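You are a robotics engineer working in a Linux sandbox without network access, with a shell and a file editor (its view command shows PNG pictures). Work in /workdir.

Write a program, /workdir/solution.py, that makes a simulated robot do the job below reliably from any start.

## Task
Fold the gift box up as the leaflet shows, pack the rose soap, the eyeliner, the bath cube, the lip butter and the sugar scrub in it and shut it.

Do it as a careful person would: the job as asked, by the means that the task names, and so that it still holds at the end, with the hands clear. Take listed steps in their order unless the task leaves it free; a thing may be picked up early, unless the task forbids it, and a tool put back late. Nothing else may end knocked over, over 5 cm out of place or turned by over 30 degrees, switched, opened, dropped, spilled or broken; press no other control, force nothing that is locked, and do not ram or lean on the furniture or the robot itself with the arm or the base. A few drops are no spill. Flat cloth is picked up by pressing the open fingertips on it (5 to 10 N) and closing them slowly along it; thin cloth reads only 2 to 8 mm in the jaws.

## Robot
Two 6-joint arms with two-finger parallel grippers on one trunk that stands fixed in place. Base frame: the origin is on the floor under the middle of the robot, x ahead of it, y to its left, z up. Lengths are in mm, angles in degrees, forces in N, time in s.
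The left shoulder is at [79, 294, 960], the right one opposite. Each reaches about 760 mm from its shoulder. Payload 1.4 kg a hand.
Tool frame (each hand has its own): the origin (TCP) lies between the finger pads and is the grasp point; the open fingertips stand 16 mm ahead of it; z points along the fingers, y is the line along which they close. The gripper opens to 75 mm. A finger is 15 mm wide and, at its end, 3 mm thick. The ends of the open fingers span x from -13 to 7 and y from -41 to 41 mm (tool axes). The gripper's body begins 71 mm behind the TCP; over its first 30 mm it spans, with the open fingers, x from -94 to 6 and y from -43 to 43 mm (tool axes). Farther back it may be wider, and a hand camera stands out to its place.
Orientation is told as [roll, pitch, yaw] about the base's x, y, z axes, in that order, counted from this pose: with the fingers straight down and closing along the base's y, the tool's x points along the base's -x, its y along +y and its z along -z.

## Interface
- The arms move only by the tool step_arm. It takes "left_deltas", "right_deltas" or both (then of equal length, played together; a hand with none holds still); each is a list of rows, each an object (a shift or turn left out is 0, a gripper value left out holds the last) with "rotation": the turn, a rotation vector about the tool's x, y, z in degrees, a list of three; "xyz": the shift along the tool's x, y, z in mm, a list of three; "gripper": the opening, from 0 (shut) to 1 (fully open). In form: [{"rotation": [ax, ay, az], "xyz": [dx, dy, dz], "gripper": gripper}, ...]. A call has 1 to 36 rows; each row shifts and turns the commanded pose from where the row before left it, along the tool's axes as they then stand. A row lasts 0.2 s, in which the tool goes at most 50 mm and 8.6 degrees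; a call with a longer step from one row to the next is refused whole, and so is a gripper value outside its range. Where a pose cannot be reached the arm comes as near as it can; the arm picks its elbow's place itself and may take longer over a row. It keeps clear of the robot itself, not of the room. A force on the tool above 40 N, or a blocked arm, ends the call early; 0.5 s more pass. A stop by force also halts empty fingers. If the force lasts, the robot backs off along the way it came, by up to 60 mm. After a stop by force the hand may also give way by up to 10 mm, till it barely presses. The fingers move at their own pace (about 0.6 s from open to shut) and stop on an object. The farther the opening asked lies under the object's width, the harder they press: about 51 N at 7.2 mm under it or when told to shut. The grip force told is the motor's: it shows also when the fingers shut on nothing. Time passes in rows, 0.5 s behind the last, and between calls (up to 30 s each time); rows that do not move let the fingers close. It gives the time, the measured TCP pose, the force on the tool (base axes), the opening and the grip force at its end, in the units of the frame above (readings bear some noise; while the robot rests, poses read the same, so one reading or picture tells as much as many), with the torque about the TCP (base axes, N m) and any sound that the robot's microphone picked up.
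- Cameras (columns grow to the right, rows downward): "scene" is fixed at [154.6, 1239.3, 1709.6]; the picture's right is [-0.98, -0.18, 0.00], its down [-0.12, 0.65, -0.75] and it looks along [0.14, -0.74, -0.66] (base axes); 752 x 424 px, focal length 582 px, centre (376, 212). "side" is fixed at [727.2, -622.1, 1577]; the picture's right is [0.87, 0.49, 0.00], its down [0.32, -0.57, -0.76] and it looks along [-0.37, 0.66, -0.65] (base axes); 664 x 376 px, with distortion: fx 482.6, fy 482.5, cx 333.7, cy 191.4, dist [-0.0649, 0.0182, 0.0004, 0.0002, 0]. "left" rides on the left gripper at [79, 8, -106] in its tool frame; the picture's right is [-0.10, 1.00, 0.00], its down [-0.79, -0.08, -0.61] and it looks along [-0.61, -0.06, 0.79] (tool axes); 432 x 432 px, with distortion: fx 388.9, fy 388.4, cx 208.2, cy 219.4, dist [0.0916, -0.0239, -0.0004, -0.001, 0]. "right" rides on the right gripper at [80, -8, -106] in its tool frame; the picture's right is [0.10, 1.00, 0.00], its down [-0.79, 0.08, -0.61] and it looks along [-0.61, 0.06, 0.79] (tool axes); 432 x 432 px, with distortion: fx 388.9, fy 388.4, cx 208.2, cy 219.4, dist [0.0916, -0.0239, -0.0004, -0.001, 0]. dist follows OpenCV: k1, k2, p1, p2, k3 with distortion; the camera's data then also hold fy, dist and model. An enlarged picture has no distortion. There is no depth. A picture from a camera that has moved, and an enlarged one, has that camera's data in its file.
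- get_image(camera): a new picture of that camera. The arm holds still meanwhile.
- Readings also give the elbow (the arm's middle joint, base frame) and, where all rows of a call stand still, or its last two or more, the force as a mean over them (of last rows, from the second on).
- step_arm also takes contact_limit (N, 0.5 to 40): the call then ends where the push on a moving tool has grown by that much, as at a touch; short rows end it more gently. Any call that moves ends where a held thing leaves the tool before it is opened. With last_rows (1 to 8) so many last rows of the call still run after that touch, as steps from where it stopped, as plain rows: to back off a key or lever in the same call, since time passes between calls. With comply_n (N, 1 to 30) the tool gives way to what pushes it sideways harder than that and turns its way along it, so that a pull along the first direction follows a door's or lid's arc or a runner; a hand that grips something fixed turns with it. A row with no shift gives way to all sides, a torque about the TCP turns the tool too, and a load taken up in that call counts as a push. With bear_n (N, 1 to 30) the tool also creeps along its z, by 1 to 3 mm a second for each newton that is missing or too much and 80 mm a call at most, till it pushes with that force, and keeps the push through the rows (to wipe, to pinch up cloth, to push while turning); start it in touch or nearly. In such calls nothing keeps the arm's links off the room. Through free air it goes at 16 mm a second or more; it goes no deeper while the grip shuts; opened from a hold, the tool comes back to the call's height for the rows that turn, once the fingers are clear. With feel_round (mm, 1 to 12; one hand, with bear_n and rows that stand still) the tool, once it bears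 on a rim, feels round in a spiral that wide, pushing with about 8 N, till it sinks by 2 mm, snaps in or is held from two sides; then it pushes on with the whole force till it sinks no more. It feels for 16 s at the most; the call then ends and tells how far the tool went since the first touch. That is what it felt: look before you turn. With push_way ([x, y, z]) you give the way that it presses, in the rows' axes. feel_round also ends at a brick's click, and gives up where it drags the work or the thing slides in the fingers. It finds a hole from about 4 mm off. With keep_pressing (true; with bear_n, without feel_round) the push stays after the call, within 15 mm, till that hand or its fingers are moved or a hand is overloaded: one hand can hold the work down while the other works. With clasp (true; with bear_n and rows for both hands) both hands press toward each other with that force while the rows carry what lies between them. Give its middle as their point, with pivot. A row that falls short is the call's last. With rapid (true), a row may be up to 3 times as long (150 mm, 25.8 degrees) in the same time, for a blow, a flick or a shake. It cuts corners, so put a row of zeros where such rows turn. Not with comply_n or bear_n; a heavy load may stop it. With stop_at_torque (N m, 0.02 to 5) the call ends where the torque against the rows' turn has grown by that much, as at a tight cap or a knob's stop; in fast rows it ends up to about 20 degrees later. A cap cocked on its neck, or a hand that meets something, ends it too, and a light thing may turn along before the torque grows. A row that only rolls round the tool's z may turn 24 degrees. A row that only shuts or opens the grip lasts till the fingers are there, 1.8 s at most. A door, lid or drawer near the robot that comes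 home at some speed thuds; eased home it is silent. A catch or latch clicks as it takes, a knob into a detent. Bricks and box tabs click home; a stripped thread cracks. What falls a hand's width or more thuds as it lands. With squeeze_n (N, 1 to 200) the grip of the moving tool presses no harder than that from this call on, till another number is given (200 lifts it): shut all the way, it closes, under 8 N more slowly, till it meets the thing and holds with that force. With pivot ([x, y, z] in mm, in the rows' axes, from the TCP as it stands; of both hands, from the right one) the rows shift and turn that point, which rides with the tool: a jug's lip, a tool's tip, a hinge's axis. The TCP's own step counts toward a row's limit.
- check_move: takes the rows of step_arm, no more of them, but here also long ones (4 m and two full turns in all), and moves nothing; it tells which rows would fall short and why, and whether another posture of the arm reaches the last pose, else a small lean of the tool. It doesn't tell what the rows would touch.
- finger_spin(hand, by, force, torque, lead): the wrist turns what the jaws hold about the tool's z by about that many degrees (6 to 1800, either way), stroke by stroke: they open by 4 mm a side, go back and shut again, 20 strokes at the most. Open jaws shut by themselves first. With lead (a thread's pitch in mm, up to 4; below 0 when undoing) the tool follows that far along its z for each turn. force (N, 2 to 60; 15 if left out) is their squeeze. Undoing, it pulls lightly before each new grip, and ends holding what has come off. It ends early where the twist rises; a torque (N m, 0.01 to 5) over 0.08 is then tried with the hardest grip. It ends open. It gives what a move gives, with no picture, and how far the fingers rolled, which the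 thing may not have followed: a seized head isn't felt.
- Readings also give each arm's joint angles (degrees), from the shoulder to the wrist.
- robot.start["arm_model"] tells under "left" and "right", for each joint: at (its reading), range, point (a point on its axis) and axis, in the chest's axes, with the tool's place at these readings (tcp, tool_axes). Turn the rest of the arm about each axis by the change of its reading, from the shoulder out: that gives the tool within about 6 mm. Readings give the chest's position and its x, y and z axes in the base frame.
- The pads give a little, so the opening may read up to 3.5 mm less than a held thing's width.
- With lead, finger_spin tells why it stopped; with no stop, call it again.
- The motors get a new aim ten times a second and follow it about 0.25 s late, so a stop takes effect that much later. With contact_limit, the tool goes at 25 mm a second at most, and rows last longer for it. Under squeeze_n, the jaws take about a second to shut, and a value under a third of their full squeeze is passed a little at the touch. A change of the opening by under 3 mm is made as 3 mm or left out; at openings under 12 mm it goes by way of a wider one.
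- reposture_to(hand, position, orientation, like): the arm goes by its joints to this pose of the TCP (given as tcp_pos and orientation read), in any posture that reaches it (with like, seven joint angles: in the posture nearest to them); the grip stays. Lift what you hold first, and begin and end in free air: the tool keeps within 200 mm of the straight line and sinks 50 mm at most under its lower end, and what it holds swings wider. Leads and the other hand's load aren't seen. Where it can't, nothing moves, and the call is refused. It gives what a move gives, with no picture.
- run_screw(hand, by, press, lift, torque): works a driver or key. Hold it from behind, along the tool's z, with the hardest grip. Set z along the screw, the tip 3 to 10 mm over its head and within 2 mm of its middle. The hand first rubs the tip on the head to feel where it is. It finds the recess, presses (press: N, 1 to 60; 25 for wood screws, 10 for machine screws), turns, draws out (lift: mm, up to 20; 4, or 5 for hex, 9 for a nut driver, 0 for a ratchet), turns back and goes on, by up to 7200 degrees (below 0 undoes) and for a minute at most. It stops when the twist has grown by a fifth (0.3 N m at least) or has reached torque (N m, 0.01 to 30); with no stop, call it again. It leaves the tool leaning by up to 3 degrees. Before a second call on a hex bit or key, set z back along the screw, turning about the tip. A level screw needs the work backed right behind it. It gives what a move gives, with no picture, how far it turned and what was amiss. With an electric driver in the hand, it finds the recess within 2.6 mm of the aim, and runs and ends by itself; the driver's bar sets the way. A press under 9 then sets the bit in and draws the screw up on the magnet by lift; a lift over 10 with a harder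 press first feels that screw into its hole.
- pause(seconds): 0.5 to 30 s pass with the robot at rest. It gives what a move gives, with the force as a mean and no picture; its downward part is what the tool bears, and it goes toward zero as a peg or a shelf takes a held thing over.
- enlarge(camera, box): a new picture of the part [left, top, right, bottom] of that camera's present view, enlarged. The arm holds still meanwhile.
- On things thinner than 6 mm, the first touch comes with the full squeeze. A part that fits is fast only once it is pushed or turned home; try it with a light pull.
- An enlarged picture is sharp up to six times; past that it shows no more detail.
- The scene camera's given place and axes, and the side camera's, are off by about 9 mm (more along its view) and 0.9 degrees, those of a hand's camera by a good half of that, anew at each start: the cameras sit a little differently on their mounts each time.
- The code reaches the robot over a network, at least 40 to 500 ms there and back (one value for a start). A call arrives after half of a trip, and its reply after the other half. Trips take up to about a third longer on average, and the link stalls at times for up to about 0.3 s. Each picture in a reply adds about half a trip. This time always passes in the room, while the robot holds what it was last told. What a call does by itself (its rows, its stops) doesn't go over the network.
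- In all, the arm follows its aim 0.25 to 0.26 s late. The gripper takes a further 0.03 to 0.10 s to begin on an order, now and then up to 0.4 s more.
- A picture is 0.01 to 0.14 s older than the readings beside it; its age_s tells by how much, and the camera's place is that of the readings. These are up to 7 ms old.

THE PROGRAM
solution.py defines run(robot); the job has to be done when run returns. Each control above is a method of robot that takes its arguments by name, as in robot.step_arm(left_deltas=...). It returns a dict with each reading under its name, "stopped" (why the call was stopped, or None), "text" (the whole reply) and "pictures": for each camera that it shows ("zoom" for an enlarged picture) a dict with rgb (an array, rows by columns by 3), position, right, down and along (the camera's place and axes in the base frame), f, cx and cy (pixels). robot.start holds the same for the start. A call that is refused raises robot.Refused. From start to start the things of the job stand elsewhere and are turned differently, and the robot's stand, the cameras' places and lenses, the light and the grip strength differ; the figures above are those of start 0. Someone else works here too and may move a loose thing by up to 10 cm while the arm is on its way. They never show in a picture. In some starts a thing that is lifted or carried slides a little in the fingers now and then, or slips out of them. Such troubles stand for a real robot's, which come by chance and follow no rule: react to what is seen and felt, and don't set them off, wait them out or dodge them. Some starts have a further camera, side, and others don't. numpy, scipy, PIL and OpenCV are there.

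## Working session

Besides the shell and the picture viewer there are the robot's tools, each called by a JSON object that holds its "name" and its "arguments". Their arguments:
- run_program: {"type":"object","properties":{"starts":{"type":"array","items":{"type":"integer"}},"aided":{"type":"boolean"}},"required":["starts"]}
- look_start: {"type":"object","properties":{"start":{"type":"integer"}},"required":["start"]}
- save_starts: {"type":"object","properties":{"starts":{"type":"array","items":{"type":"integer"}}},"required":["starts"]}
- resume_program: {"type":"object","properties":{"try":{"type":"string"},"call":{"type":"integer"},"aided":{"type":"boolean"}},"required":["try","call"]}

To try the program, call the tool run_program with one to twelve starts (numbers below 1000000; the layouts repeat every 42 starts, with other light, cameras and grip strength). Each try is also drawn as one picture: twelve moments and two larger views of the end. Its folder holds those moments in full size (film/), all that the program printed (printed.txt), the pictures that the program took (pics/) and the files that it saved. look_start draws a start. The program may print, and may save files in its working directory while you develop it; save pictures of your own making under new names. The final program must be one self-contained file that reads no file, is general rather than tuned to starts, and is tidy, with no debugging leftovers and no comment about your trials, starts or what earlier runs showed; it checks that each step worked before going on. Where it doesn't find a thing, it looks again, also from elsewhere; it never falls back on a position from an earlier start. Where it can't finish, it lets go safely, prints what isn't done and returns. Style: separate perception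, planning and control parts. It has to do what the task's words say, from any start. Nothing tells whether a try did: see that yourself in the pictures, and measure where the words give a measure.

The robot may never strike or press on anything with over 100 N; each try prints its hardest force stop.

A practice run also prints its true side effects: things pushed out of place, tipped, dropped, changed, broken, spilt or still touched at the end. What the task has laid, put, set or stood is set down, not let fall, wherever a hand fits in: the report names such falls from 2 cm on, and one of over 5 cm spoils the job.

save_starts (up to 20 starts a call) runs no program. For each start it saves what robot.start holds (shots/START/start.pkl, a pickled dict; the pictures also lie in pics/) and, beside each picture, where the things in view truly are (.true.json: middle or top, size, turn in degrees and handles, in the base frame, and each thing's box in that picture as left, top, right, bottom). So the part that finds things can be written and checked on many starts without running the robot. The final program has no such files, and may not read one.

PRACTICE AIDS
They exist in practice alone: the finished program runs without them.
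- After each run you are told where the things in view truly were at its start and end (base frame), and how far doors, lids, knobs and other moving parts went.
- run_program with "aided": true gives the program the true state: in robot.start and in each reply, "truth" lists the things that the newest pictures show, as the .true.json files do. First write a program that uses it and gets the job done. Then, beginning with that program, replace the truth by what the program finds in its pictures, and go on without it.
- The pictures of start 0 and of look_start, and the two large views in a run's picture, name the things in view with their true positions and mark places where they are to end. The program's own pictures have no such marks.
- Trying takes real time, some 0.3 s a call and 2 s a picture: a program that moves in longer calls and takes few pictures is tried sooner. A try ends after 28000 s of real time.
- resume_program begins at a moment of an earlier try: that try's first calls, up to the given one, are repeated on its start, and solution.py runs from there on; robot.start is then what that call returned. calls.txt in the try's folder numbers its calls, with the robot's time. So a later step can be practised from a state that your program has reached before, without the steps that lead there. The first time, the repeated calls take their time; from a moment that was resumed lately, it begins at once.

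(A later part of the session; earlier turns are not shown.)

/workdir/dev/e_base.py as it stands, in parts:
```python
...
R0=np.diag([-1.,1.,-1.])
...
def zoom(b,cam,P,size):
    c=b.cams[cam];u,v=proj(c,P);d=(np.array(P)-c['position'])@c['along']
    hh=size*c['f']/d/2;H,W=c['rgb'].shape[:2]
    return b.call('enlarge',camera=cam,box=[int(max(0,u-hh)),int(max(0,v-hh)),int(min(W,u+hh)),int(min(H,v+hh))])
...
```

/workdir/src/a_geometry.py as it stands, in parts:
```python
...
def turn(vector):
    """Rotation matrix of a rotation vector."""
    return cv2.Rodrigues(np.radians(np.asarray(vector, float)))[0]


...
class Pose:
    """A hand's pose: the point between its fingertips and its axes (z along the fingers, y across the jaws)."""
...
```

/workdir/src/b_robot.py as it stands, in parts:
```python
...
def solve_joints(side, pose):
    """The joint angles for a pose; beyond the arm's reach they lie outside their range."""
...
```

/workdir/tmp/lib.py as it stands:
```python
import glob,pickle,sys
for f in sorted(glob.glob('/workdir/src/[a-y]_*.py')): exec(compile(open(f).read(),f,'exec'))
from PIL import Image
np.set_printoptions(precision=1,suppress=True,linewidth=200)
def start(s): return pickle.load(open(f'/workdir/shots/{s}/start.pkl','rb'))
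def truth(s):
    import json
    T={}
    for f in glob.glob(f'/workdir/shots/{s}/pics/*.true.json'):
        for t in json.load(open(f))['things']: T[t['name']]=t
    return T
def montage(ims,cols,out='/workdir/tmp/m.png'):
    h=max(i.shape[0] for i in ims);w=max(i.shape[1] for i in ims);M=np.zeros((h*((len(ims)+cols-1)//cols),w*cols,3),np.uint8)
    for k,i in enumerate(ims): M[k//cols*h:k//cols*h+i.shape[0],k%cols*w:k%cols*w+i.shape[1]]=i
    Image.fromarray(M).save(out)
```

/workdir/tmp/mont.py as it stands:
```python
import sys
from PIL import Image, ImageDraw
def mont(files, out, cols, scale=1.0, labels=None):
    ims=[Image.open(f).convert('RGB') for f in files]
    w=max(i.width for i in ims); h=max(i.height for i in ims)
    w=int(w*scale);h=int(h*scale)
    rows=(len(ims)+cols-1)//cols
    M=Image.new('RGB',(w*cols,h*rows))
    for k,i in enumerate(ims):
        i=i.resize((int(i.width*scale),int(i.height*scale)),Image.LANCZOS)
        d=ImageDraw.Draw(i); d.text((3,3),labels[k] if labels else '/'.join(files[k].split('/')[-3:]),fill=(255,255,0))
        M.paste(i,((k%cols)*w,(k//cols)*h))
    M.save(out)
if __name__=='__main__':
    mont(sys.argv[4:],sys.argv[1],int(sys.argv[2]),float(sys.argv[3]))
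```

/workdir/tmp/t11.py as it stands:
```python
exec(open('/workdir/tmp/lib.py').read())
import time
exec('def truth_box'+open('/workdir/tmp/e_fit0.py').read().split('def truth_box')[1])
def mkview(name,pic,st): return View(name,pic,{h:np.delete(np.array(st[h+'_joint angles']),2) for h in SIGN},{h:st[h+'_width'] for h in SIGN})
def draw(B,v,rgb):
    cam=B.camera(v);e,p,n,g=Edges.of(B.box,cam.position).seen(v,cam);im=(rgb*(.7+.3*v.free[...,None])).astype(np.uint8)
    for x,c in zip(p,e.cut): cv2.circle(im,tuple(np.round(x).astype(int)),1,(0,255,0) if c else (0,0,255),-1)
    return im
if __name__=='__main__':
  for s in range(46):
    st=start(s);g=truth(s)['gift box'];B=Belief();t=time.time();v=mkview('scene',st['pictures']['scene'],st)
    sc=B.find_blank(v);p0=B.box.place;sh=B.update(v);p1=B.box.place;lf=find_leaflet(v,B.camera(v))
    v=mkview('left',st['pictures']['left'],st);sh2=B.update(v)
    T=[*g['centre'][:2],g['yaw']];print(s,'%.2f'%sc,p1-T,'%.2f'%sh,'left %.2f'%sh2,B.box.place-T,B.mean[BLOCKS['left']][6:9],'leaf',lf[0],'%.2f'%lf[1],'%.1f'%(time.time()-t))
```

View /workdir/start0/pics/000_side.png

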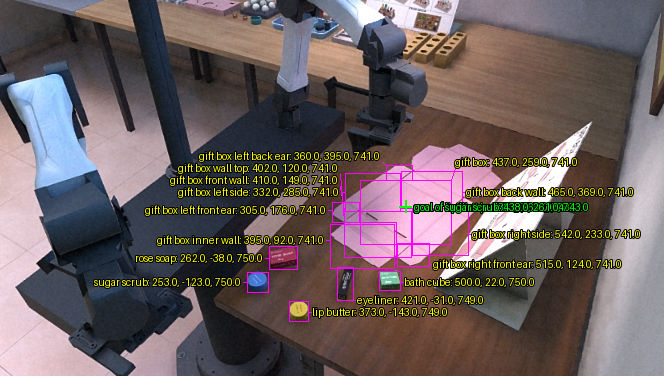

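View /workdir/start0/pics/000_scene.png

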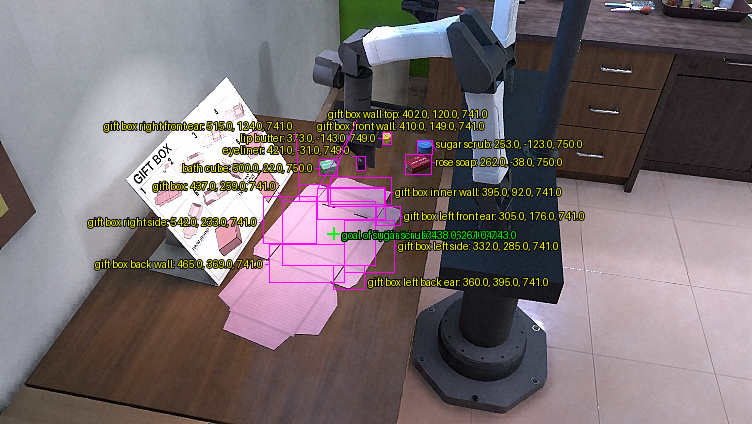

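```bash
cd /workdir && ls runs/004_start3/pics runs/005_start9/pics runs/006_start2/pics | head -80; cat runs/021_start18/printed.txt; cat runs/018_start18/printed.txt; cat runs/017_start18/printed.txt; cat tmp/t12.py
```

```text
runs/004_start3/pics:
000_left.json
000_left.png
000_right.json
000_right.png
000_scene.json
000_scene.png
000_side.json
000_side.png
001_zoom.json
001_zoom.png
002_zoom.json
002_zoom.png
003_zoom.json
003_zoom.png
004_zoom.json
004_zoom.png
005_zoom.json
005_zoom.png
006_zoom.json
006_zoom.png

runs/005_start9/pics:
000_left.json
000_left.png
000_right.json
000_right.png
000_scene.json
000_scene.png
000_side.json
000_side.png
003_left.json
003_left.png
005_left.json
005_left.png
008_left.json
008_left.png
010_left.json
010_left.png
012_left.json
012_left.png
014_left.json
014_left.png
017_left.json
017_left.png
019_left.json
019_left.png
020_scene.json
020_scene.png
021_side.json
021_side.png

runs/006_start2/pics:
000_left.json
000_left.png
000_right.json
000_right.png
000_scene.json
000_scene.png
000_side.json
000_side.png
004_zoom.json
004_zoom.png
005_zoom.json
005_zoom.png
006_zoom.json
006_zoom.png
007_zoom.json
007_zoom.png
008_zoom.json
008_zoom.png
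009_zoom.json
009_zoom.png
010_zoom.json
010_zoom.png
014_zoom.json
014_zoom.png
015_zoom.json
015_zoom.png
017_zoom.json
dragged l t84 [372.8 161.5 801.3] F [ 0.3  1.  -0.9] w75 ([373.0, 144.0, 742.0], 4.0, 0) lbe=1 ls=1 rs=82
ls pry 22 -30 -1
press l t90 [258.1 135.3 740.7] F [ 1.5 -2.  10.4] w75 ([372.0, 146.0, 741.0], 4.0, 0) lbe=1 ls=1 rs=82
squeeze l t92 [258.2 137.8 740.9] F [ 0.8 -0.6  8.5] w49 ([367.0, 147.0, 741.0], 4.0, 0) lbe=1 rs=82
42 l t94 [270.4 139.  758.7] F [-1.3 -2.9 21.2] w47 ([367.0, 147.0, 742.0], 4.0, 0) lbe=1 rs=82
rest l t97 [269.1 131.8 809.3] F [-0.6  0.5 -1.9] w59 ([366.0, 145.0, 742.0], 4.0, 0) lbe=1 rs=82
ls pinch 9 -30 -1
over l t100 [248.7 128.8 751.3] F [-0.1  1.   1.7] w56 ([366.0, 145.0, 742.0], 4.0, 0) lbe=1 rs=82
closed l t101 [248.5 128.8 750.6] F [-1.7  1.  -0.7] w0 ([366.0, 145.0, 742.0], 4.0, 0) lbe=1 rs=82
30 l t104 [261.7 138.9 744.8] F [-2.8  0.3  3.1] w0 ([366.0, 145.0, 741.0], 4.0, 0) lbe=1 rs=82
52 l t105 [260.2 136.5 745.8] F [1.  1.9 9.2] w0 ([366.0, 145.0, 741.0], 4.0, 0) lbe=1 rs=68
rest l t109 [251.6 130.1 827.3] F [ 1.4  0.  -1.9] w30 ([366.0, 145.0, 742.0], 4.0, 0) lbe=1 rs=68
rw pry 28 0 -1
press l t117 [449.  389.6 737.4] F [ 1.7  0.  23. ] w67 ([366.0, 145.0, 742.0], 4.0, 0) lbe=1 rs=68
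squeeze l t119 [443.2 389.1 737.5] F [ 0.8  0.5 24. ] w44 ([365.0, 145.0, 742.0], 4.0, 0) lbe=1 rlw=1 rs=68
42 l t121 [433.6 391.7 745. ] F [ 4.3 -3.4 10.6] w39 ([365.0, 146.0, 742.0], 4.0, 0) lbe=1 rlw=13 rs=68
rest l t124 [443.7 386.7 807. ] F [ 0.7  0.3 -1.9] w54 ([364.0, 146.0, 742.0], 5.0, 0) lbe=1 rlw=13 rs=68
rw pinch -11 -30 1
STOP None ['left hand out of reach, approached as far as the arm can: row 24 (row 24: joint 4 at its end (1 is at the shoulder); short by 3.0 mm and 4.0 degrees)']
over l t130 [446.1 387.9 844.3] F [-0.2  0.8  0.9] w57 ([364.0, 146.0, 742.0], 5.0, 0) lbe=1 rlw=13 rs=68
closed l t130 [445.4 387.4 843.3] F [ 2.4  1.2 -0.3] w0 ([364.0, 146.0, 742.0], 5.0, 0) lbe=1 rlw=13 rs=68
Traceback (most recent call last):
  File "solution.py", line 197, in run
    pry(b,h,k);pinch(b,h,k,top)
               ~~~~~^^^^^^^^^^^
  File "solution.py", line 178, in pinch
    b.play(h,[ffp(h,*at(x),[0,0,-8],off) for x in np.linspace(a0,a,int(abs(a-a0)/6)+2)[1:]]);a0=a;sh(b,h,a)
    ~~~~~~^^^^^^^^^^^^^^^^^^^^^^^^^^^^^^^^^^^^^^^^^^^^^^^^^^^^^^^^^^^^^^^^^^^^^^^^^^^^^^^^^^
  File "solution.py", line 41, in play
    r=s.call('step_arm',**{h+'_deltas':s.rows(h,poses[i:i+36],grip)},**k)
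  File "solution.py", line 24, in call
    r=getattr(s.robot,name)(**k); s.r.update(r); s.last=r
Refused: row 1 steps farther than a row can; nothing moved
touch l t43 [470.7 161.9 741.8] F [-3.2 -0.3  3.9] w74 ([364.0, 130.0, 741.0], 6.0, 0) rs=35
squeeze l t49 [459.1 163.3 742.8] F [-4.6  2.3  6.2] w2 ([377.0, 129.0, 741.0], 9.0, 0) rs=84
hard l t50 [459.3 163.4 742.7] F [-2.9  0.9  6.1] w2 ([377.0, 129.0, 741.0], 9.0, 0) rs=84
15 l t52 [450.7 164.1 743.7] F [ 4.8 -3.2 13.2] w3 ([370.0, 133.0, 743.0], 9.0, 1) bw=1 lbe=1 rs=101
30 l t53 [434.6 169.8 743.7] F [ 5.3 -5.4 21.5] w6 ([351.0, 140.0, 742.0], 6.0, 0) lbe=1 ls=2 rs=109
45 l t55 [427.4 169.4 744.3] F [ 0.7 -3.6  9.5] w2 ([347.0, 142.0, 742.0], 6.0, 0) lbe=1 ls=1 rs=131
60 l t56 [425.3 167.2 747.1] F [ -2.3 -10.1  27.1] w9 ([345.0, 141.0, 742.0], 4.0, 0) lbe=1 ls=1 rbe=-7 rfe=-7 rs=138
held l t67 [425.3 167.  746.1] F [-0.2 -5.7 20.4] w9 ([344.0, 142.0, 741.0], 4.0, 0) lbe=1 ls=1 rbe=-8 rfe=-8 rs=139
open l t68 [428.5 166.8 753.6] F [1.  0.3 6.8] w22 ([345.0, 142.0, 741.0], 4.0, 0) lbe=1 ls=1 rs=125
back l t71 [426.  170.8 759.4] F [-3.2  1.9  0.8] w23 ([333.0, 142.0, 742.0], 4.0, 0) ls=1 rs=82
up l t73 [425.6 168.9 828.6] F [ 0.4  0.3 -0.9] w75 ([333.0, 142.0, 742.0], 4.0, 0) ls=1 rs=82
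touch l t7 [488.6 170.2 741.7] F [ 1.4 -1.8  6.3] w75 ([385.0, 137.0, 741.0], 7.0, 0) 
press l t8 [487.9 169.6 740.7] F [ 2.7 -1.3 14.8] w75 ([385.0, 137.0, 741.0], 7.0, 0) 
squeeze l t14 [491.6 169.4 741.2] F [ 2.7  0.8 16. ] w45 ([381.0, 136.0, 741.0], 7.0, 0) rs=2
10 l t15 [490.5 169.  747.2] F [ 3.9  0.2 17.4] w45 ([381.0, 136.0, 741.0], 7.0, 0) rs=14
20 l t16 [488.8 168.6 751.7] F [ 1.8  1.4 17.5] w45 ([381.0, 136.0, 741.0], 7.0, 0) rs=24
30 l t17 [486.  168.3 755.7] F [-0.1  1.7 19.3] w45 ([381.0, 136.0, 741.0], 7.0, 0) rs=34
open l t18 [491.4 168.4 761.6] F [3.  2.  9.5] w74 ([380.0, 135.0, 741.0], 7.0, 0) rs=12
up l t19 [480.  166.3 797.3] F [ 0.7 -1.2 -0.9] w75 ([375.0, 134.0, 742.0], 6.0, 0) rs=12
touch l t23 [477.3 165.1 741.6] F [ 1.  -0.1  6. ] w75 ([375.0, 134.0, 741.0], 6.0, 0) rs=12
press l t24 [477.1 164.5 740.3] F [ 1.4 -0.5 13.6] w75 ([375.0, 134.0, 741.0], 6.0, 0) rs=12
squeeze l t30 [481.1 164.1 741.1] F [ 2.4 -1.9 16.4] w48 ([373.0, 133.0, 741.0], 6.0, 0) rs=14
20 l t32 [478.  162.7 750.4] F [ 0.7  0.6 18.8] w48 ([373.0, 133.0, 741.0], 6.0, 0) rs=36
35 l t33 [474.3 161.9 756.5] F [ 1.2  1.7 15.8] w48 ([372.0, 133.0, 741.0], 6.0, 0) rs=51
45 l t35 [470.8 161.7 759.5] F [-0.8  1.4 16.8] w47 ([372.0, 133.0, 741.0], 6.0, 0) rs=61
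55 l t36 [468.2 163.4 765.8] F [-9.1  2.8 22.5] w39 ([374.0, 133.0, 741.0], 7.0, 0) rs=75
open l t38 [471.2 161.1 772. ] F [2.7 1.5 9.8] w73 ([371.0, 131.0, 741.0], 7.0, 0) rs=35
up l t38 [464.9 159.8 797.4] F [ 1.4 -0.9 -2.4] w74 ([364.0, 130.0, 742.0], 6.0, 0) rs=35
exec(open('/workdir/tmp/t11.py').read().split('if __name__')[0])
ft=Belief._fingertip_terms
for s in (18,28,9):
  S=pickle.load(open(f'/workdir/runs/022_start{s}/snaps.pkl','rb'));T=truth_box(S[0]['truth']).place;st=start(s)
  for mode in (0,1):
    Belief._fingertip_terms=ft if mode else (lambda s,v,c,t,x:(0,0))
    B=Belief();v=mkview('scene',st['pictures']['scene'],st);B.find_blank(v);B.update(v);sh=[]
    for x in S[2:]:
        if x['tag']!='free': continue
        v=mkview(x['h'],x['pic'],x['st']);sh.append(B.update(v))
    sd=np.sqrt(np.diag(B.covariance))
    print(s,mode,B.box.place-T,sd[:3],(np.array(sh)*10).astype(int))
    for h in SIGN: print('    ',h,B.mean[BLOCKS[h]],sd[BLOCKS[h]])
M={h:[] for h in SIGN}
for s in range(46):
    st=start(s)
    for h in SIGN:
        v=mkview(h,st['pictures'][h],st);pose=hand_pose(h,v.postures[h]);r=[]
        for jaw in(-1,1):
            px=v.told.project(pose.at((FINGERTIP+Y*37.5)*[1,jaw,1]));f=v.fingertip(px);r+=[np.nan]*2 if f is None else list(f-px)
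        M[h].append(r)
for h in SIGN: print(h,np.nanmean(M[h],0),np.nanstd(M[h],0),np.isfinite(M[h]).sum(0))
```

```bash
cd /workdir && python3 - <<'E'
exec(open('/workdir/tmp/lib.py').read())
T=truth(0)
for k,v in T.items(): print(v)
for s in range(42):
    T=truth(s);g=T['gift box']
    print(s,np.round(g['centre'][:2]),round(g['yaw']),' '.join('%s(%d,%d)'%(n[:4],*T[n]['centre'][:2]) for n in ('rose soap','eyeliner','bath cube','lip butter','sugar scrub') if n in T))
E
```

```text
{'name': 'gift box', 'centre': [437.0, 259.0, 741.0], 'size': [163.0, 173.0, 3.0], 'yaw': -14.0, 'tilt': 0, 'foot_top_z': [740.0, 743.0], 'box': [180, 27, 420, 216]}
{'name': 'rose soap', 'centre': [262.0, -38.0, 750.0], 'size': [60.0, 40.0, 20.0], 'yaw': 44.0, 'tilt': 0, 'foot_top_z': [740.0, 760.0]}
{'name': 'gift box inside', 'top': [438.0, 261.0, 743.0], 'size': [136.0, 136.0], 'yaw': -14.0}
{'name': 'eyeliner', 'centre': [421.0, -31.0, 749.0], 'size': [75.0, 20.0, 18.0], 'yaw': -74.0, 'tilt': 0, 'foot_top_z': [740.0, 758.0], 'box': [-20, 137, 5, 171]}
{'name': 'bath cube', 'centre': [500.0, 22.0, 750.0], 'size': [40.0, 36.0, 20.0], 'yaw': 36.0, 'tilt': 0, 'foot_top_z': [740.0, 760.0], 'box': [22, 200, 76, 245]}
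{'name': 'lip butter', 'centre': [373.0, -143.0, 749.0], 'size': [38.0, 38.0, 19.0], 'yaw': -49.0, 'tilt': 0, 'foot_top_z': [740.0, 759.0]}
{'name': 'sugar scrub', 'centre': [253.0, -123.0, 750.0], 'size': [42.0, 42.0, 20.0], 'yaw': 161.0, 'tilt': 0, 'foot_top_z': [740.0, 760.0]}
{'name': 'gift box left front ear', 'centre': [305.0, 176.0, 741.0], 'handles': [[310.0, 152.0, 741.0]], 'moves': 'turns', 'axis': [-0.97, 0.24, 0.0], 'pivot': [312.0, 205.0, 741.0], 'now': -0.0, 'shut_open': [90.0, 0.0], 'box': [118, -8, 205, 28]}
{'name': 'gift box left side', 'centre': [332.0, 285.0, 741.0], 'moves': 'turns', 'axis': [0.24, 0.97, 0.0], 'pivot': [358.0, 279.0, 741.0], 'now': -0.0, 'shut_open': [90.0, 0.0], 'box': [200, -12, 439, 61]}
{'name': 'gift box front wall', 'centre': [410.0, 149.0, 741.0], 'moves': 'turns', 'axis': [-0.97, 0.24, 0.0], 'pivot': [416.0, 175.0, 741.0], 'now': -0.0, 'shut_open': [90.0, 0.0], 'box': [122, 19, 197, 205]}
{'name': 'gift box wall top', 'centre': [402.0, 120.0, 741.0], 'moves': 'turns', 'axis': [-0.97, 0.24, 0.0], 'pivot': [403.0, 124.0, 741.0], 'now': -0.0, 'shut_open': [90.0, 0.0], 'box': [115, 24, 128, 197]}
{'name': 'gift box inner wall', 'centre': [395.0, 92.0, 741.0], 'handles': [[391.0, 74.0, 741.0]], 'moves': 'turns', 'axis': [-0.97, 0.24, 0.0], 'pivot': [402.0, 117.0, 741.0], 'now': -0.0, 'shut_open': [90.0, 0.0], 'box': [41, 17, 121, 193]}
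{'name': 'gift box left back ear', 'centre': [360.0, 395.0, 741.0], 'handles': [[376.0, 414.0, 741.0]], 'moves': 'turns', 'axis': [0.97, -0.24, 0.0], 'pivot': [352.0, 366.0, 741.0], 'now': 0.0, 'shut_open': [90.0, 0.0], 'box': [417, 8, 439, 56]}
{'name': 'gift box right front ear', 'centre': [515.0, 124.0, 741.0], 'handles': [[505.0, 103.0, 741.0]], 'moves': 'turns', 'axis': [-0.97, 0.24, 0.0], 'pivot': [523.0, 152.0, 741.0], 'now': -0.0, 'shut_open': [90.0, 0.0], 'box': [124, 200, 183, 241]}
{'name': 'gift box right side', 'centre': [542.0, 233.0, 741.0], 'moves': 'turns', 'axis': [-0.24, -0.97, 0.0], 'pivot': [516.0, 239.0, 741.0], 'now': -0.0, 'shut_open': [90.0, 0.0], 'box': [179, 204, 326, 254]}
{'name': 'gift box back wall', 'centre': [465.0, 369.0, 741.0], 'moves': 'turns', 'axis': [0.97, -0.24, 0.0], 'pivot': [459.0, 343.0, 741.0], 'now': -0.0, 'shut_open': [90.0, 0.0], 'box': [358, 57, 437, 216]}
0 [437. 259.] -14 rose(262,-38) eyel(421,-31) bath(500,22) lip (373,-143) suga(253,-123)
1 [514. 307.] -5 rose(423,58) eyel(664,-37) bath(524,3) lip (441,-175) suga(460,-98)
2 [458. 144.] -8 rose(572,-213) eyel(699,-93) bath(420,-161) lip (419,-230) suga(600,-114)
3 [347.  72.] 8 rose(217,-102) eyel(316,-255) bath(550,-141) lip (236,-191) suga(479,-177)
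4 [408. 129.] 10 rose(372,-152) eyel(457,-295) bath(518,-200) lip (617,-216) suga(325,-222)
5 [422.  99.] -12 rose(385,-204) eyel(255,-300) bath(538,-196) lip (242,-117) suga(467,-295)
6 [420.  95.] 24 rose(494,-188) eyel(364,-172) bath(398,-257) lip (320,-278) suga(501,-297)
7 [452. 157.] -6 rose(497,-134) eyel(366,-98) bath(604,-125) lip (287,-105) suga(380,-180)
8 [399. 260.] 41 rose(258,2) eyel(350,-86) bath(365,7) lip (461,10) suga(264,-140)
9 [464.  82.] 0 rose(637,-216) eyel(442,-173) bath(556,-219) lip (333,-242) suga(480,-273)
10 [463. 307.] 4 rose(497,-41) eyel(547,-174) bath(419,58) lip (335,-176) suga(610,-1)
11 [319. 124.] -5 rose(528,-303) eyel(291,-168) bath(326,-269) lip (204,-142) suga(206,-226)
12 [389. 325.] -13 rose(325,76) eyel(418,-15) bath(526,-25) lip (332,-76) suga(520,-106)
13 [414. 364.] -8 rose(482,-119) eyel(372,-62) bath(509,77) lip (328,-130) suga(363,64)
14 [480. 154.] -18 rose(462,-96) eyel(565,-136) bath(556,-62) lip (641,-64) suga(380,-158)
15 [384. 291.] 13 rose(316,18) eyel(429,28) bath(584,-106) lip (569,66) suga(632,-24)
16 [459. 121.] 1 rose(377,-176) eyel(306,-41) bath(605,-62) lip (465,-203) suga(453,-143)
17 [407.  90.] -27 rose(351,-172) eyel(511,-169) bath(454,-241) lip (623,-254) suga(358,-274)
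18 [385. 137.] 7 rose(220,-183) eyel(393,-234) bath(443,-151) lip (270,-301) suga(377,-125)
19 [458.  26.] -5 rose(301,-222) eyel(559,-236) bath(413,-285) lip (271,-309) suga(414,-352)
20 [373.  31.] 2 rose(357,-285) eyel(476,-300) bath(593,-120) lip (491,-216) suga(563,23)
21 [308. 177.] 5 rose(243,-198) eyel(475,-122) bath(434,-67) lip (271,-96) suga(365,-156)
22 [345. 311.] -27 rose(300,55) eyel(303,-139) bath(521,-54) lip (469,92) suga(441,-133)
23 [553. 228.] 22 rose(414,-1) eyel(463,-77) bath(523,-189) lip (606,-168) suga(656,-242)
24 [404. 108.] -19 rose(377,-174) eyel(578,-84) bath(549,-167) lip (272,-195) suga(469,-160)
25 [401. 240.] 8 rose(475,-130) eyel(336,-89) bath(533,3) lip (653,-27) suga(591,-150)
26 [455. 260.] 23 rose(666,-19) eyel(567,-70) bath(454,-15) lip (426,-123) suga(341,29)
27 [413. 115.] 31 rose(283,-162) eyel(478,-257) bath(445,-125) lip (261,-50) suga(592,-227)
28 [392. 109.] -7 rose(429,-223) eyel(626,-139) bath(538,-172) lip (353,-156) suga(634,-308)
29 [366. 305.] -12 rose(277,18) eyel(442,-94) bath(390,-14) lip (267,-140) suga(543,-161)
30 [417.  99.] 17 rose(316,-127) eyel(484,-355) bath(285,-226) lip (204,-273) suga(401,-255)
31 [456. 225.] 4 rose(457,-154) eyel(276,-120) bath(457,-78) lip (271,81) suga(377,-55)
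32 [411. 189.] -25 rose(260,-108) eyel(354,-112) bath(501,-107) lip (382,-221) suga(507,-239)
33 [427. 309.] -5 rose(697,54) eyel(639,-104) bath(442,40) lip (360,-131) suga(590,80)
34 [482. 201.] 6 rose(525,-59) eyel(591,-180) bath(648,-96) lip (498,-213) suga(416,-145)
35 [351. 242.] 7 rose(218,30) eyel(375,-59) bath(320,-161) lip (229,-146) suga(453,-48)
36 [465. 211.] 2 rose(330,-155) eyel(584,-244) bath(696,-87) lip (433,-186) suga(541,-57)
37 [493. 233.] -19 rose(325,-47) eyel(630,-138) bath(515,-36) lip (389,-179) suga(613,-78)
38 [498. 166.] -8 rose(410,-244) eyel(572,-225) bath(409,-76) lip (512,-98) suga(686,-267)
39 [409. 241.] 42 rose(440,-29) eyel(233,34) bath(272,-84) lip (363,-1) suga(491,-134)
40 [461.  93.] 16 rose(446,-269) eyel(509,-179) bath(617,-245) lip (574,-153) suga(554,-310)
41 [411. 112.] 10 rose(337,-253) eyel(428,-165) bath(513,-164) lip (505,-251) suga(630,-242)
```

```bash
cd /workdir && python3 - <<'E'
from PIL import Image
import glob
for f in sorted(glob.glob('runs/004_start3/pics/*zoom.png')): print(f,Image.open(f).size)
E
python3 tmp/mont.py tmp/m.png 3 0.7 runs/004_start3/pics/00[1-6]_zoom.png
```

```text
runs/004_start3/pics/001_zoom.png (752, 424)
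runs/004_start3/pics/002_zoom.png (752, 424)
runs/004_start3/pics/003_zoom.png (752, 424)
runs/004_start3/pics/004_zoom.png (752, 424)
runs/004_start3/pics/005_zoom.png (752, 424)
runs/004_start3/pics/006_zoom.png (752, 424)
```

View /workdir/tmp/m.png

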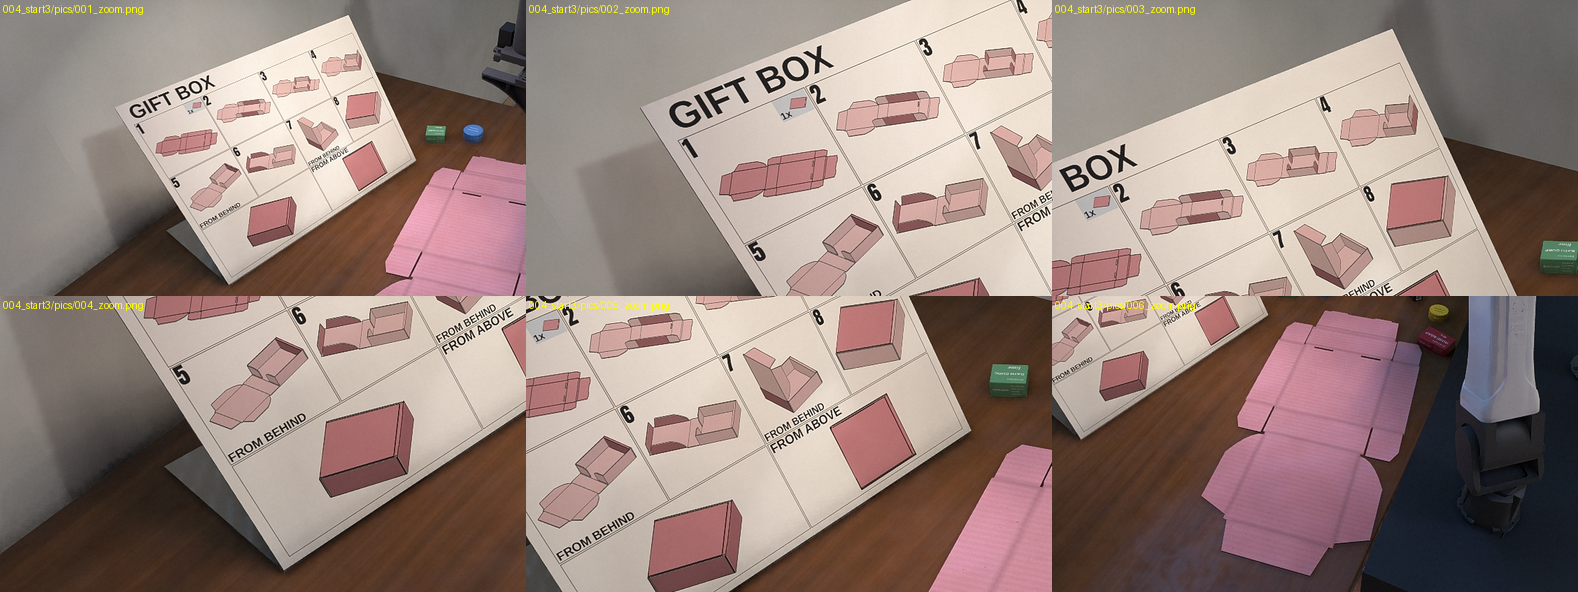

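```bash
cd /workdir && ls runs/022_start18 && cat dev/e9.py && cat > tmp/t18.py <<'E'
exec(open('/workdir/tmp/lib.py').read())
import os
np.set_printoptions(precision=2)
for d in sorted(glob.glob('/workdir/runs/022*')):
    if not os.path.exists(d+'/log.pkl'): continue
    L=pickle.load(open(d+'/log.pkl','rb'));print(d,len(L))
    for h in SIGN:
        prev=None
        for e in L:
            if e['name']!='step_arm' or h+'_deltas' not in e['args']: continue
            p,R=e['cmd'][h];qc=solve_joints(h,Pose(p+16*R[:,2],R));q=np.delete(np.array(e['state'][h+'_joint angles']),2)
            row=e['args'][h+'_deltas'][-1];R0=R@turn(row['rotation']).T;p0=p-R0@np.array(row['xyz'])
            dq=qc-solve_joints(h,Pose(p0+16*R0[:,2],R0))
            if p[2]>790: print(h[0],'err',qc-q,'dq',dq,'tau',sag(h,q)/GEAR_GIVE)
    break
E
python3 tmp/t18.py
```

```text
calls.txt
film
film.png
log.pkl
pics
printed.txt
snaps.pkl
solution.py
def run(robot):
    b=Bot(robot);rng=np.random.default_rng(int(abs(b.r['left_tcp_pos'][0])));S=[]
    def snap(h,tag):
        r=b.call('get_image',camera=h);S.append(dict(h=h,tag=tag,pic=r['pictures'][h],st=dict(LOG[-1]['state']),cmd=b.cmd[h],truth=r.get('truth')))
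    def park(h):
        sg=1 if h=='left' else -1
        jmove(b,h,np.array([130,600.*sg,1000]),rpy([0,0,60*sg]),z=950)
    try:
        W,B=box(b);park('right');park('left')
        for cam in ('scene','side'):
            if cam in b.cams:
                r=zoom(b,cam,W(0,75,0),640);S.append(dict(h=cam,tag='zoom',pic=r['pictures']['zoom'],truth=r['truth']))
        for h,N in (('right',9),('left',16)):
            k=0
            while k<N:
                R=rv([*rng.uniform(-35,35,2),0])@rpy([0,0,rng.uniform(-150,150)])
                look=R@[-.61,0,.79]
                T=W(rng.choice([-80,80]),rng.choice([-130,110,250] if h=='left' else [-130]),0)
                if look[2]>-.6: continue
                c=T-look*rng.uniform(190,300);p=c-R@[79,0,-106]
                if margin(h,p,R)<10 or p[2]<815 or p[0]<270 or (p-200*R[:,2])[0]<240 or max(p[0],c[0])>530 or c[0]<200 or margin(h,[p[0],p[1],max(p[2],860)],R)<5: continue
                jmove(b,h,p,R,grip=rng.choice([0,1]).item());snap(h,'free');k+=1
            if h=='right': park(h)
        h='left'
        for yaw,th,ax in ((-90,0,(0,1,0)),(-90,-35,(0,1,0)),(0,35,(1,0,0))):
            P=W(55,-105,0)*[1,1,0]+[0,0,743];R=rv(np.array(ax)*th)@rpy([0,0,yaw])
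            jmove(b,h,tip(P+[0,0,12],R),R,grip=0);snap(h,'above')
            b.go(h,tip(P-[0,0,3],R),n=3);snap(h,'touch')
            for F in ([0,0,-12],[0,0,-25],[6,0,-25],[-6,0,-25],[0,6,-25],[0,-6,-25]):
                b.go(h,*ffp(h,P,R,F),n=3);snap(h,'load');S[-1]['F']=F
            b.go(h,tip(P,R),R,n=3);b.go(h,tip(P+[0,0,12],R),R,n=2);snap(h,'above')
    finally:
        pickle.dump(S,open('snaps.pkl','wb'));save()
/workdir/runs/022_start18 93
l err [-0.38 -0.01 -0.05  0.36 -0.1  -0.28] dq [-6.78 -0.33 -0.16  0.49 -0.01 -3.44] tau [ 0.    8.83  6.04  0.11 -0.01  0.  ]
l err [ 0.09 -0.04 -0.3   0.36 -0.02 -0.18] dq [-0.    1.91  1.11 -3.02  0.   -0.  ] tau [ 0.    9.89  4.09 -1.06 -0.36 -0.01]
l err [ 0.24  0.04 -0.23 -0.12 -0.27  0.4 ] dq [-2.15 -0.78  0.76 -0.55 -1.45  5.68] tau [ 0.    6.81  5.   -0.34  0.51  0.01]
l err [-0.11  0.25 -0.44  0.1   0.01 -0.37] dq [ 0.    1.52  0.73 -2.25 -0.    0.  ] tau [ 0.    8.55  3.8  -1.02 -0.34  0.  ]
l err [-0.2   0.15  0.01 -0.35 -0.22  0.04] dq [-0.62  0.63 -1.5  -1.16 -2.5   6.13] tau [ 0.   12.55  6.36  0.6   0.55 -0.  ]
l err [ 0.06  0.06  0.29 -0.14  0.42 -0.  ] dq [ 0.    0.71  0.37 -1.08  0.    0.  ] tau [ 0.    7.86  4.17 -0.64 -0.5  -0.01]
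l err [-0.03 -0.09  0.14 -0.3  -0.11  0.23] dq [ 0.    0.82  2.68 -3.5   0.    0.  ] tau [ 0.   13.74  6.04  0.08 -0.    0.  ]
l err [-0.34  0.49 -0.31 -0.02  0.13 -0.1 ] dq [ 0.    3.15  1.48 -4.63  0.    0.  ] tau [ 0.    6.15  5.34  1.09 -0.37  0.01]
l err [-0.05 -0.01 -0.19  0.1  -0.1   0.06] dq [ 0.    1.65  1.41 -3.06  0.    0.  ] tau [ 0.   10.46  5.07 -0.29  0.43 -0.01]
l err [-0.    0.26  0.01 -0.04  0.22  0.29] dq [ 0.    0.68  0.86 -1.55  0.    0.  ] tau [ 0.    9.45  5.89  0.37  0.01 -0.  ]
l err [ 0.09 -0.06  0.25 -0.35  0.22 -0.08] dq [ 0.    2.71  1.08 -3.78  0.    0.  ] tau [ 0.    9.47  5.04  0.51 -0.55  0.  ]
l err [-0.35  0.25 -1.25  1.07 -0.2  -0.03] dq [ 2.71 -1.87  0.43  8.35 -1.53  7.84] tau [ 0.    7.17  4.68 -0.59 -0.44 -0.  ]
l err [-0.27  0.27 -0.12 -0.37 -0.02 -0.18] dq [ 3.3   2.62 -3.88 -1.69 -1.65 -3.81] tau [ 0.   10.56  5.76  0.12 -0.28  0.  ]
l err [ 0.07  0.15 -0.56  0.45 -0.07  0.29] dq [-4.54  0.11  0.58  3.62  0.82  0.01] tau [ 0.    9.46  4.54 -0.91 -0.33 -0.01]
l err [ 0.23  0.25 -0.21 -0.19 -0.01  0.48] dq [ 0.    2.13  1.87 -4.    0.    0.  ] tau [ 0.    9.3   5.42  0.23  0.19 -0.  ]
l err [ 0.02 -0.25  0.1  -0.13 -0.33  0.46] dq [-0.64 -0.59  1.46  0.73 -1.53  6.17] tau [ 0.    6.8   4.52 -0.53  0.52  0.  ]
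l err [-0.06 -0.18  0.24 -0.16 -0.35 -0.02] dq [ 0.14 -0.74 -0.72  0.56 -0.37  6.14] tau [ 0.    6.81  4.89 -0.41  0.55  0.  ]
r err [ 0.12 -0.21  0.25 -0.04 -0.1   0.32] dq [-8.15  1.15 -2.63  1.5   0.02 -1.46] tau [ 0.    8.85  6.03  0.1  -0.01  0.  ]
r err [-0.06  0.06  0.54 -0.53  0.22 -0.18] dq [ 0.    0.63  2.08 -2.71  0.    0.  ] tau [ 0.   13.51  6.17  0.2  -0.29  0.01]
r err [-0.   -0.09 -0.03 -0.25  0.05 -0.25] dq [ 0.93 -1.29  3.1  -2.91  2.51 -6.15] tau [ 0.   12.85  6.23  0.4  -0.52  0.01]
r err [ 0.32  0.94 -1.32  0.86  0.1   0.37] dq [-0.    2.31  2.87 -5.18  0.    0.  ] tau [ 0.   12.31  5.21 -0.51 -0.31  0.  ]
r err [ 0.02  0.01 -0.04  0.11  0.08 -0.22] dq [-0.1  -3.92  5.96 -5.55  0.56 -7.8 ] tau [ 0.    9.78  5.81  0.35 -0.39  0.  ]
r err [-0.34  0.04 -0.03  0.29 -0.12  0.07] dq [-1.24  0.34 -0.19  0.4  -2.5   6.18] tau [ 0.   10.19  5.17 -0.14  0.65 -0.01]
r err [-0.09  0.68 -0.87  0.33  0.18 -0.33] dq [ 0.    1.79  1.73 -3.52  0.    0.  ] tau [ 0.   12.57  6.16  0.6  -0.38  0.01]
r err [-0.27  0.14 -0.35  0.24 -0.27 -0.2 ] dq [ 0.    1.73  1.57 -3.3   0.    0.  ] tau [ 0.   11.08  5.24 -0.21 -0.31  0.01]
r err [-0.01  0.21  0.35 -0.27 -0.41  0.19] dq [ 0.    2.19  2.85 -5.04  0.    0.  ] tau [ 0.   11.52  5.35 -0.31  0.16 -0.  ]
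r err [ 0.01  0.04  0.34 -0.34  0.1   0.39] dq [ 0.    0.02  0.1  -0.12  0.    0.  ] tau [ 0.   13.89  6.41  0.41  0.16 -0.  ]
r err [ 0.22 -0.01  0.15 -0.44  0.4   0.42] dq [-4.9  -1.9   2.58 -0.37  0.32 -4.63] tau [ 0.    8.8   6.01  0.08  0.   -0.  ]
```

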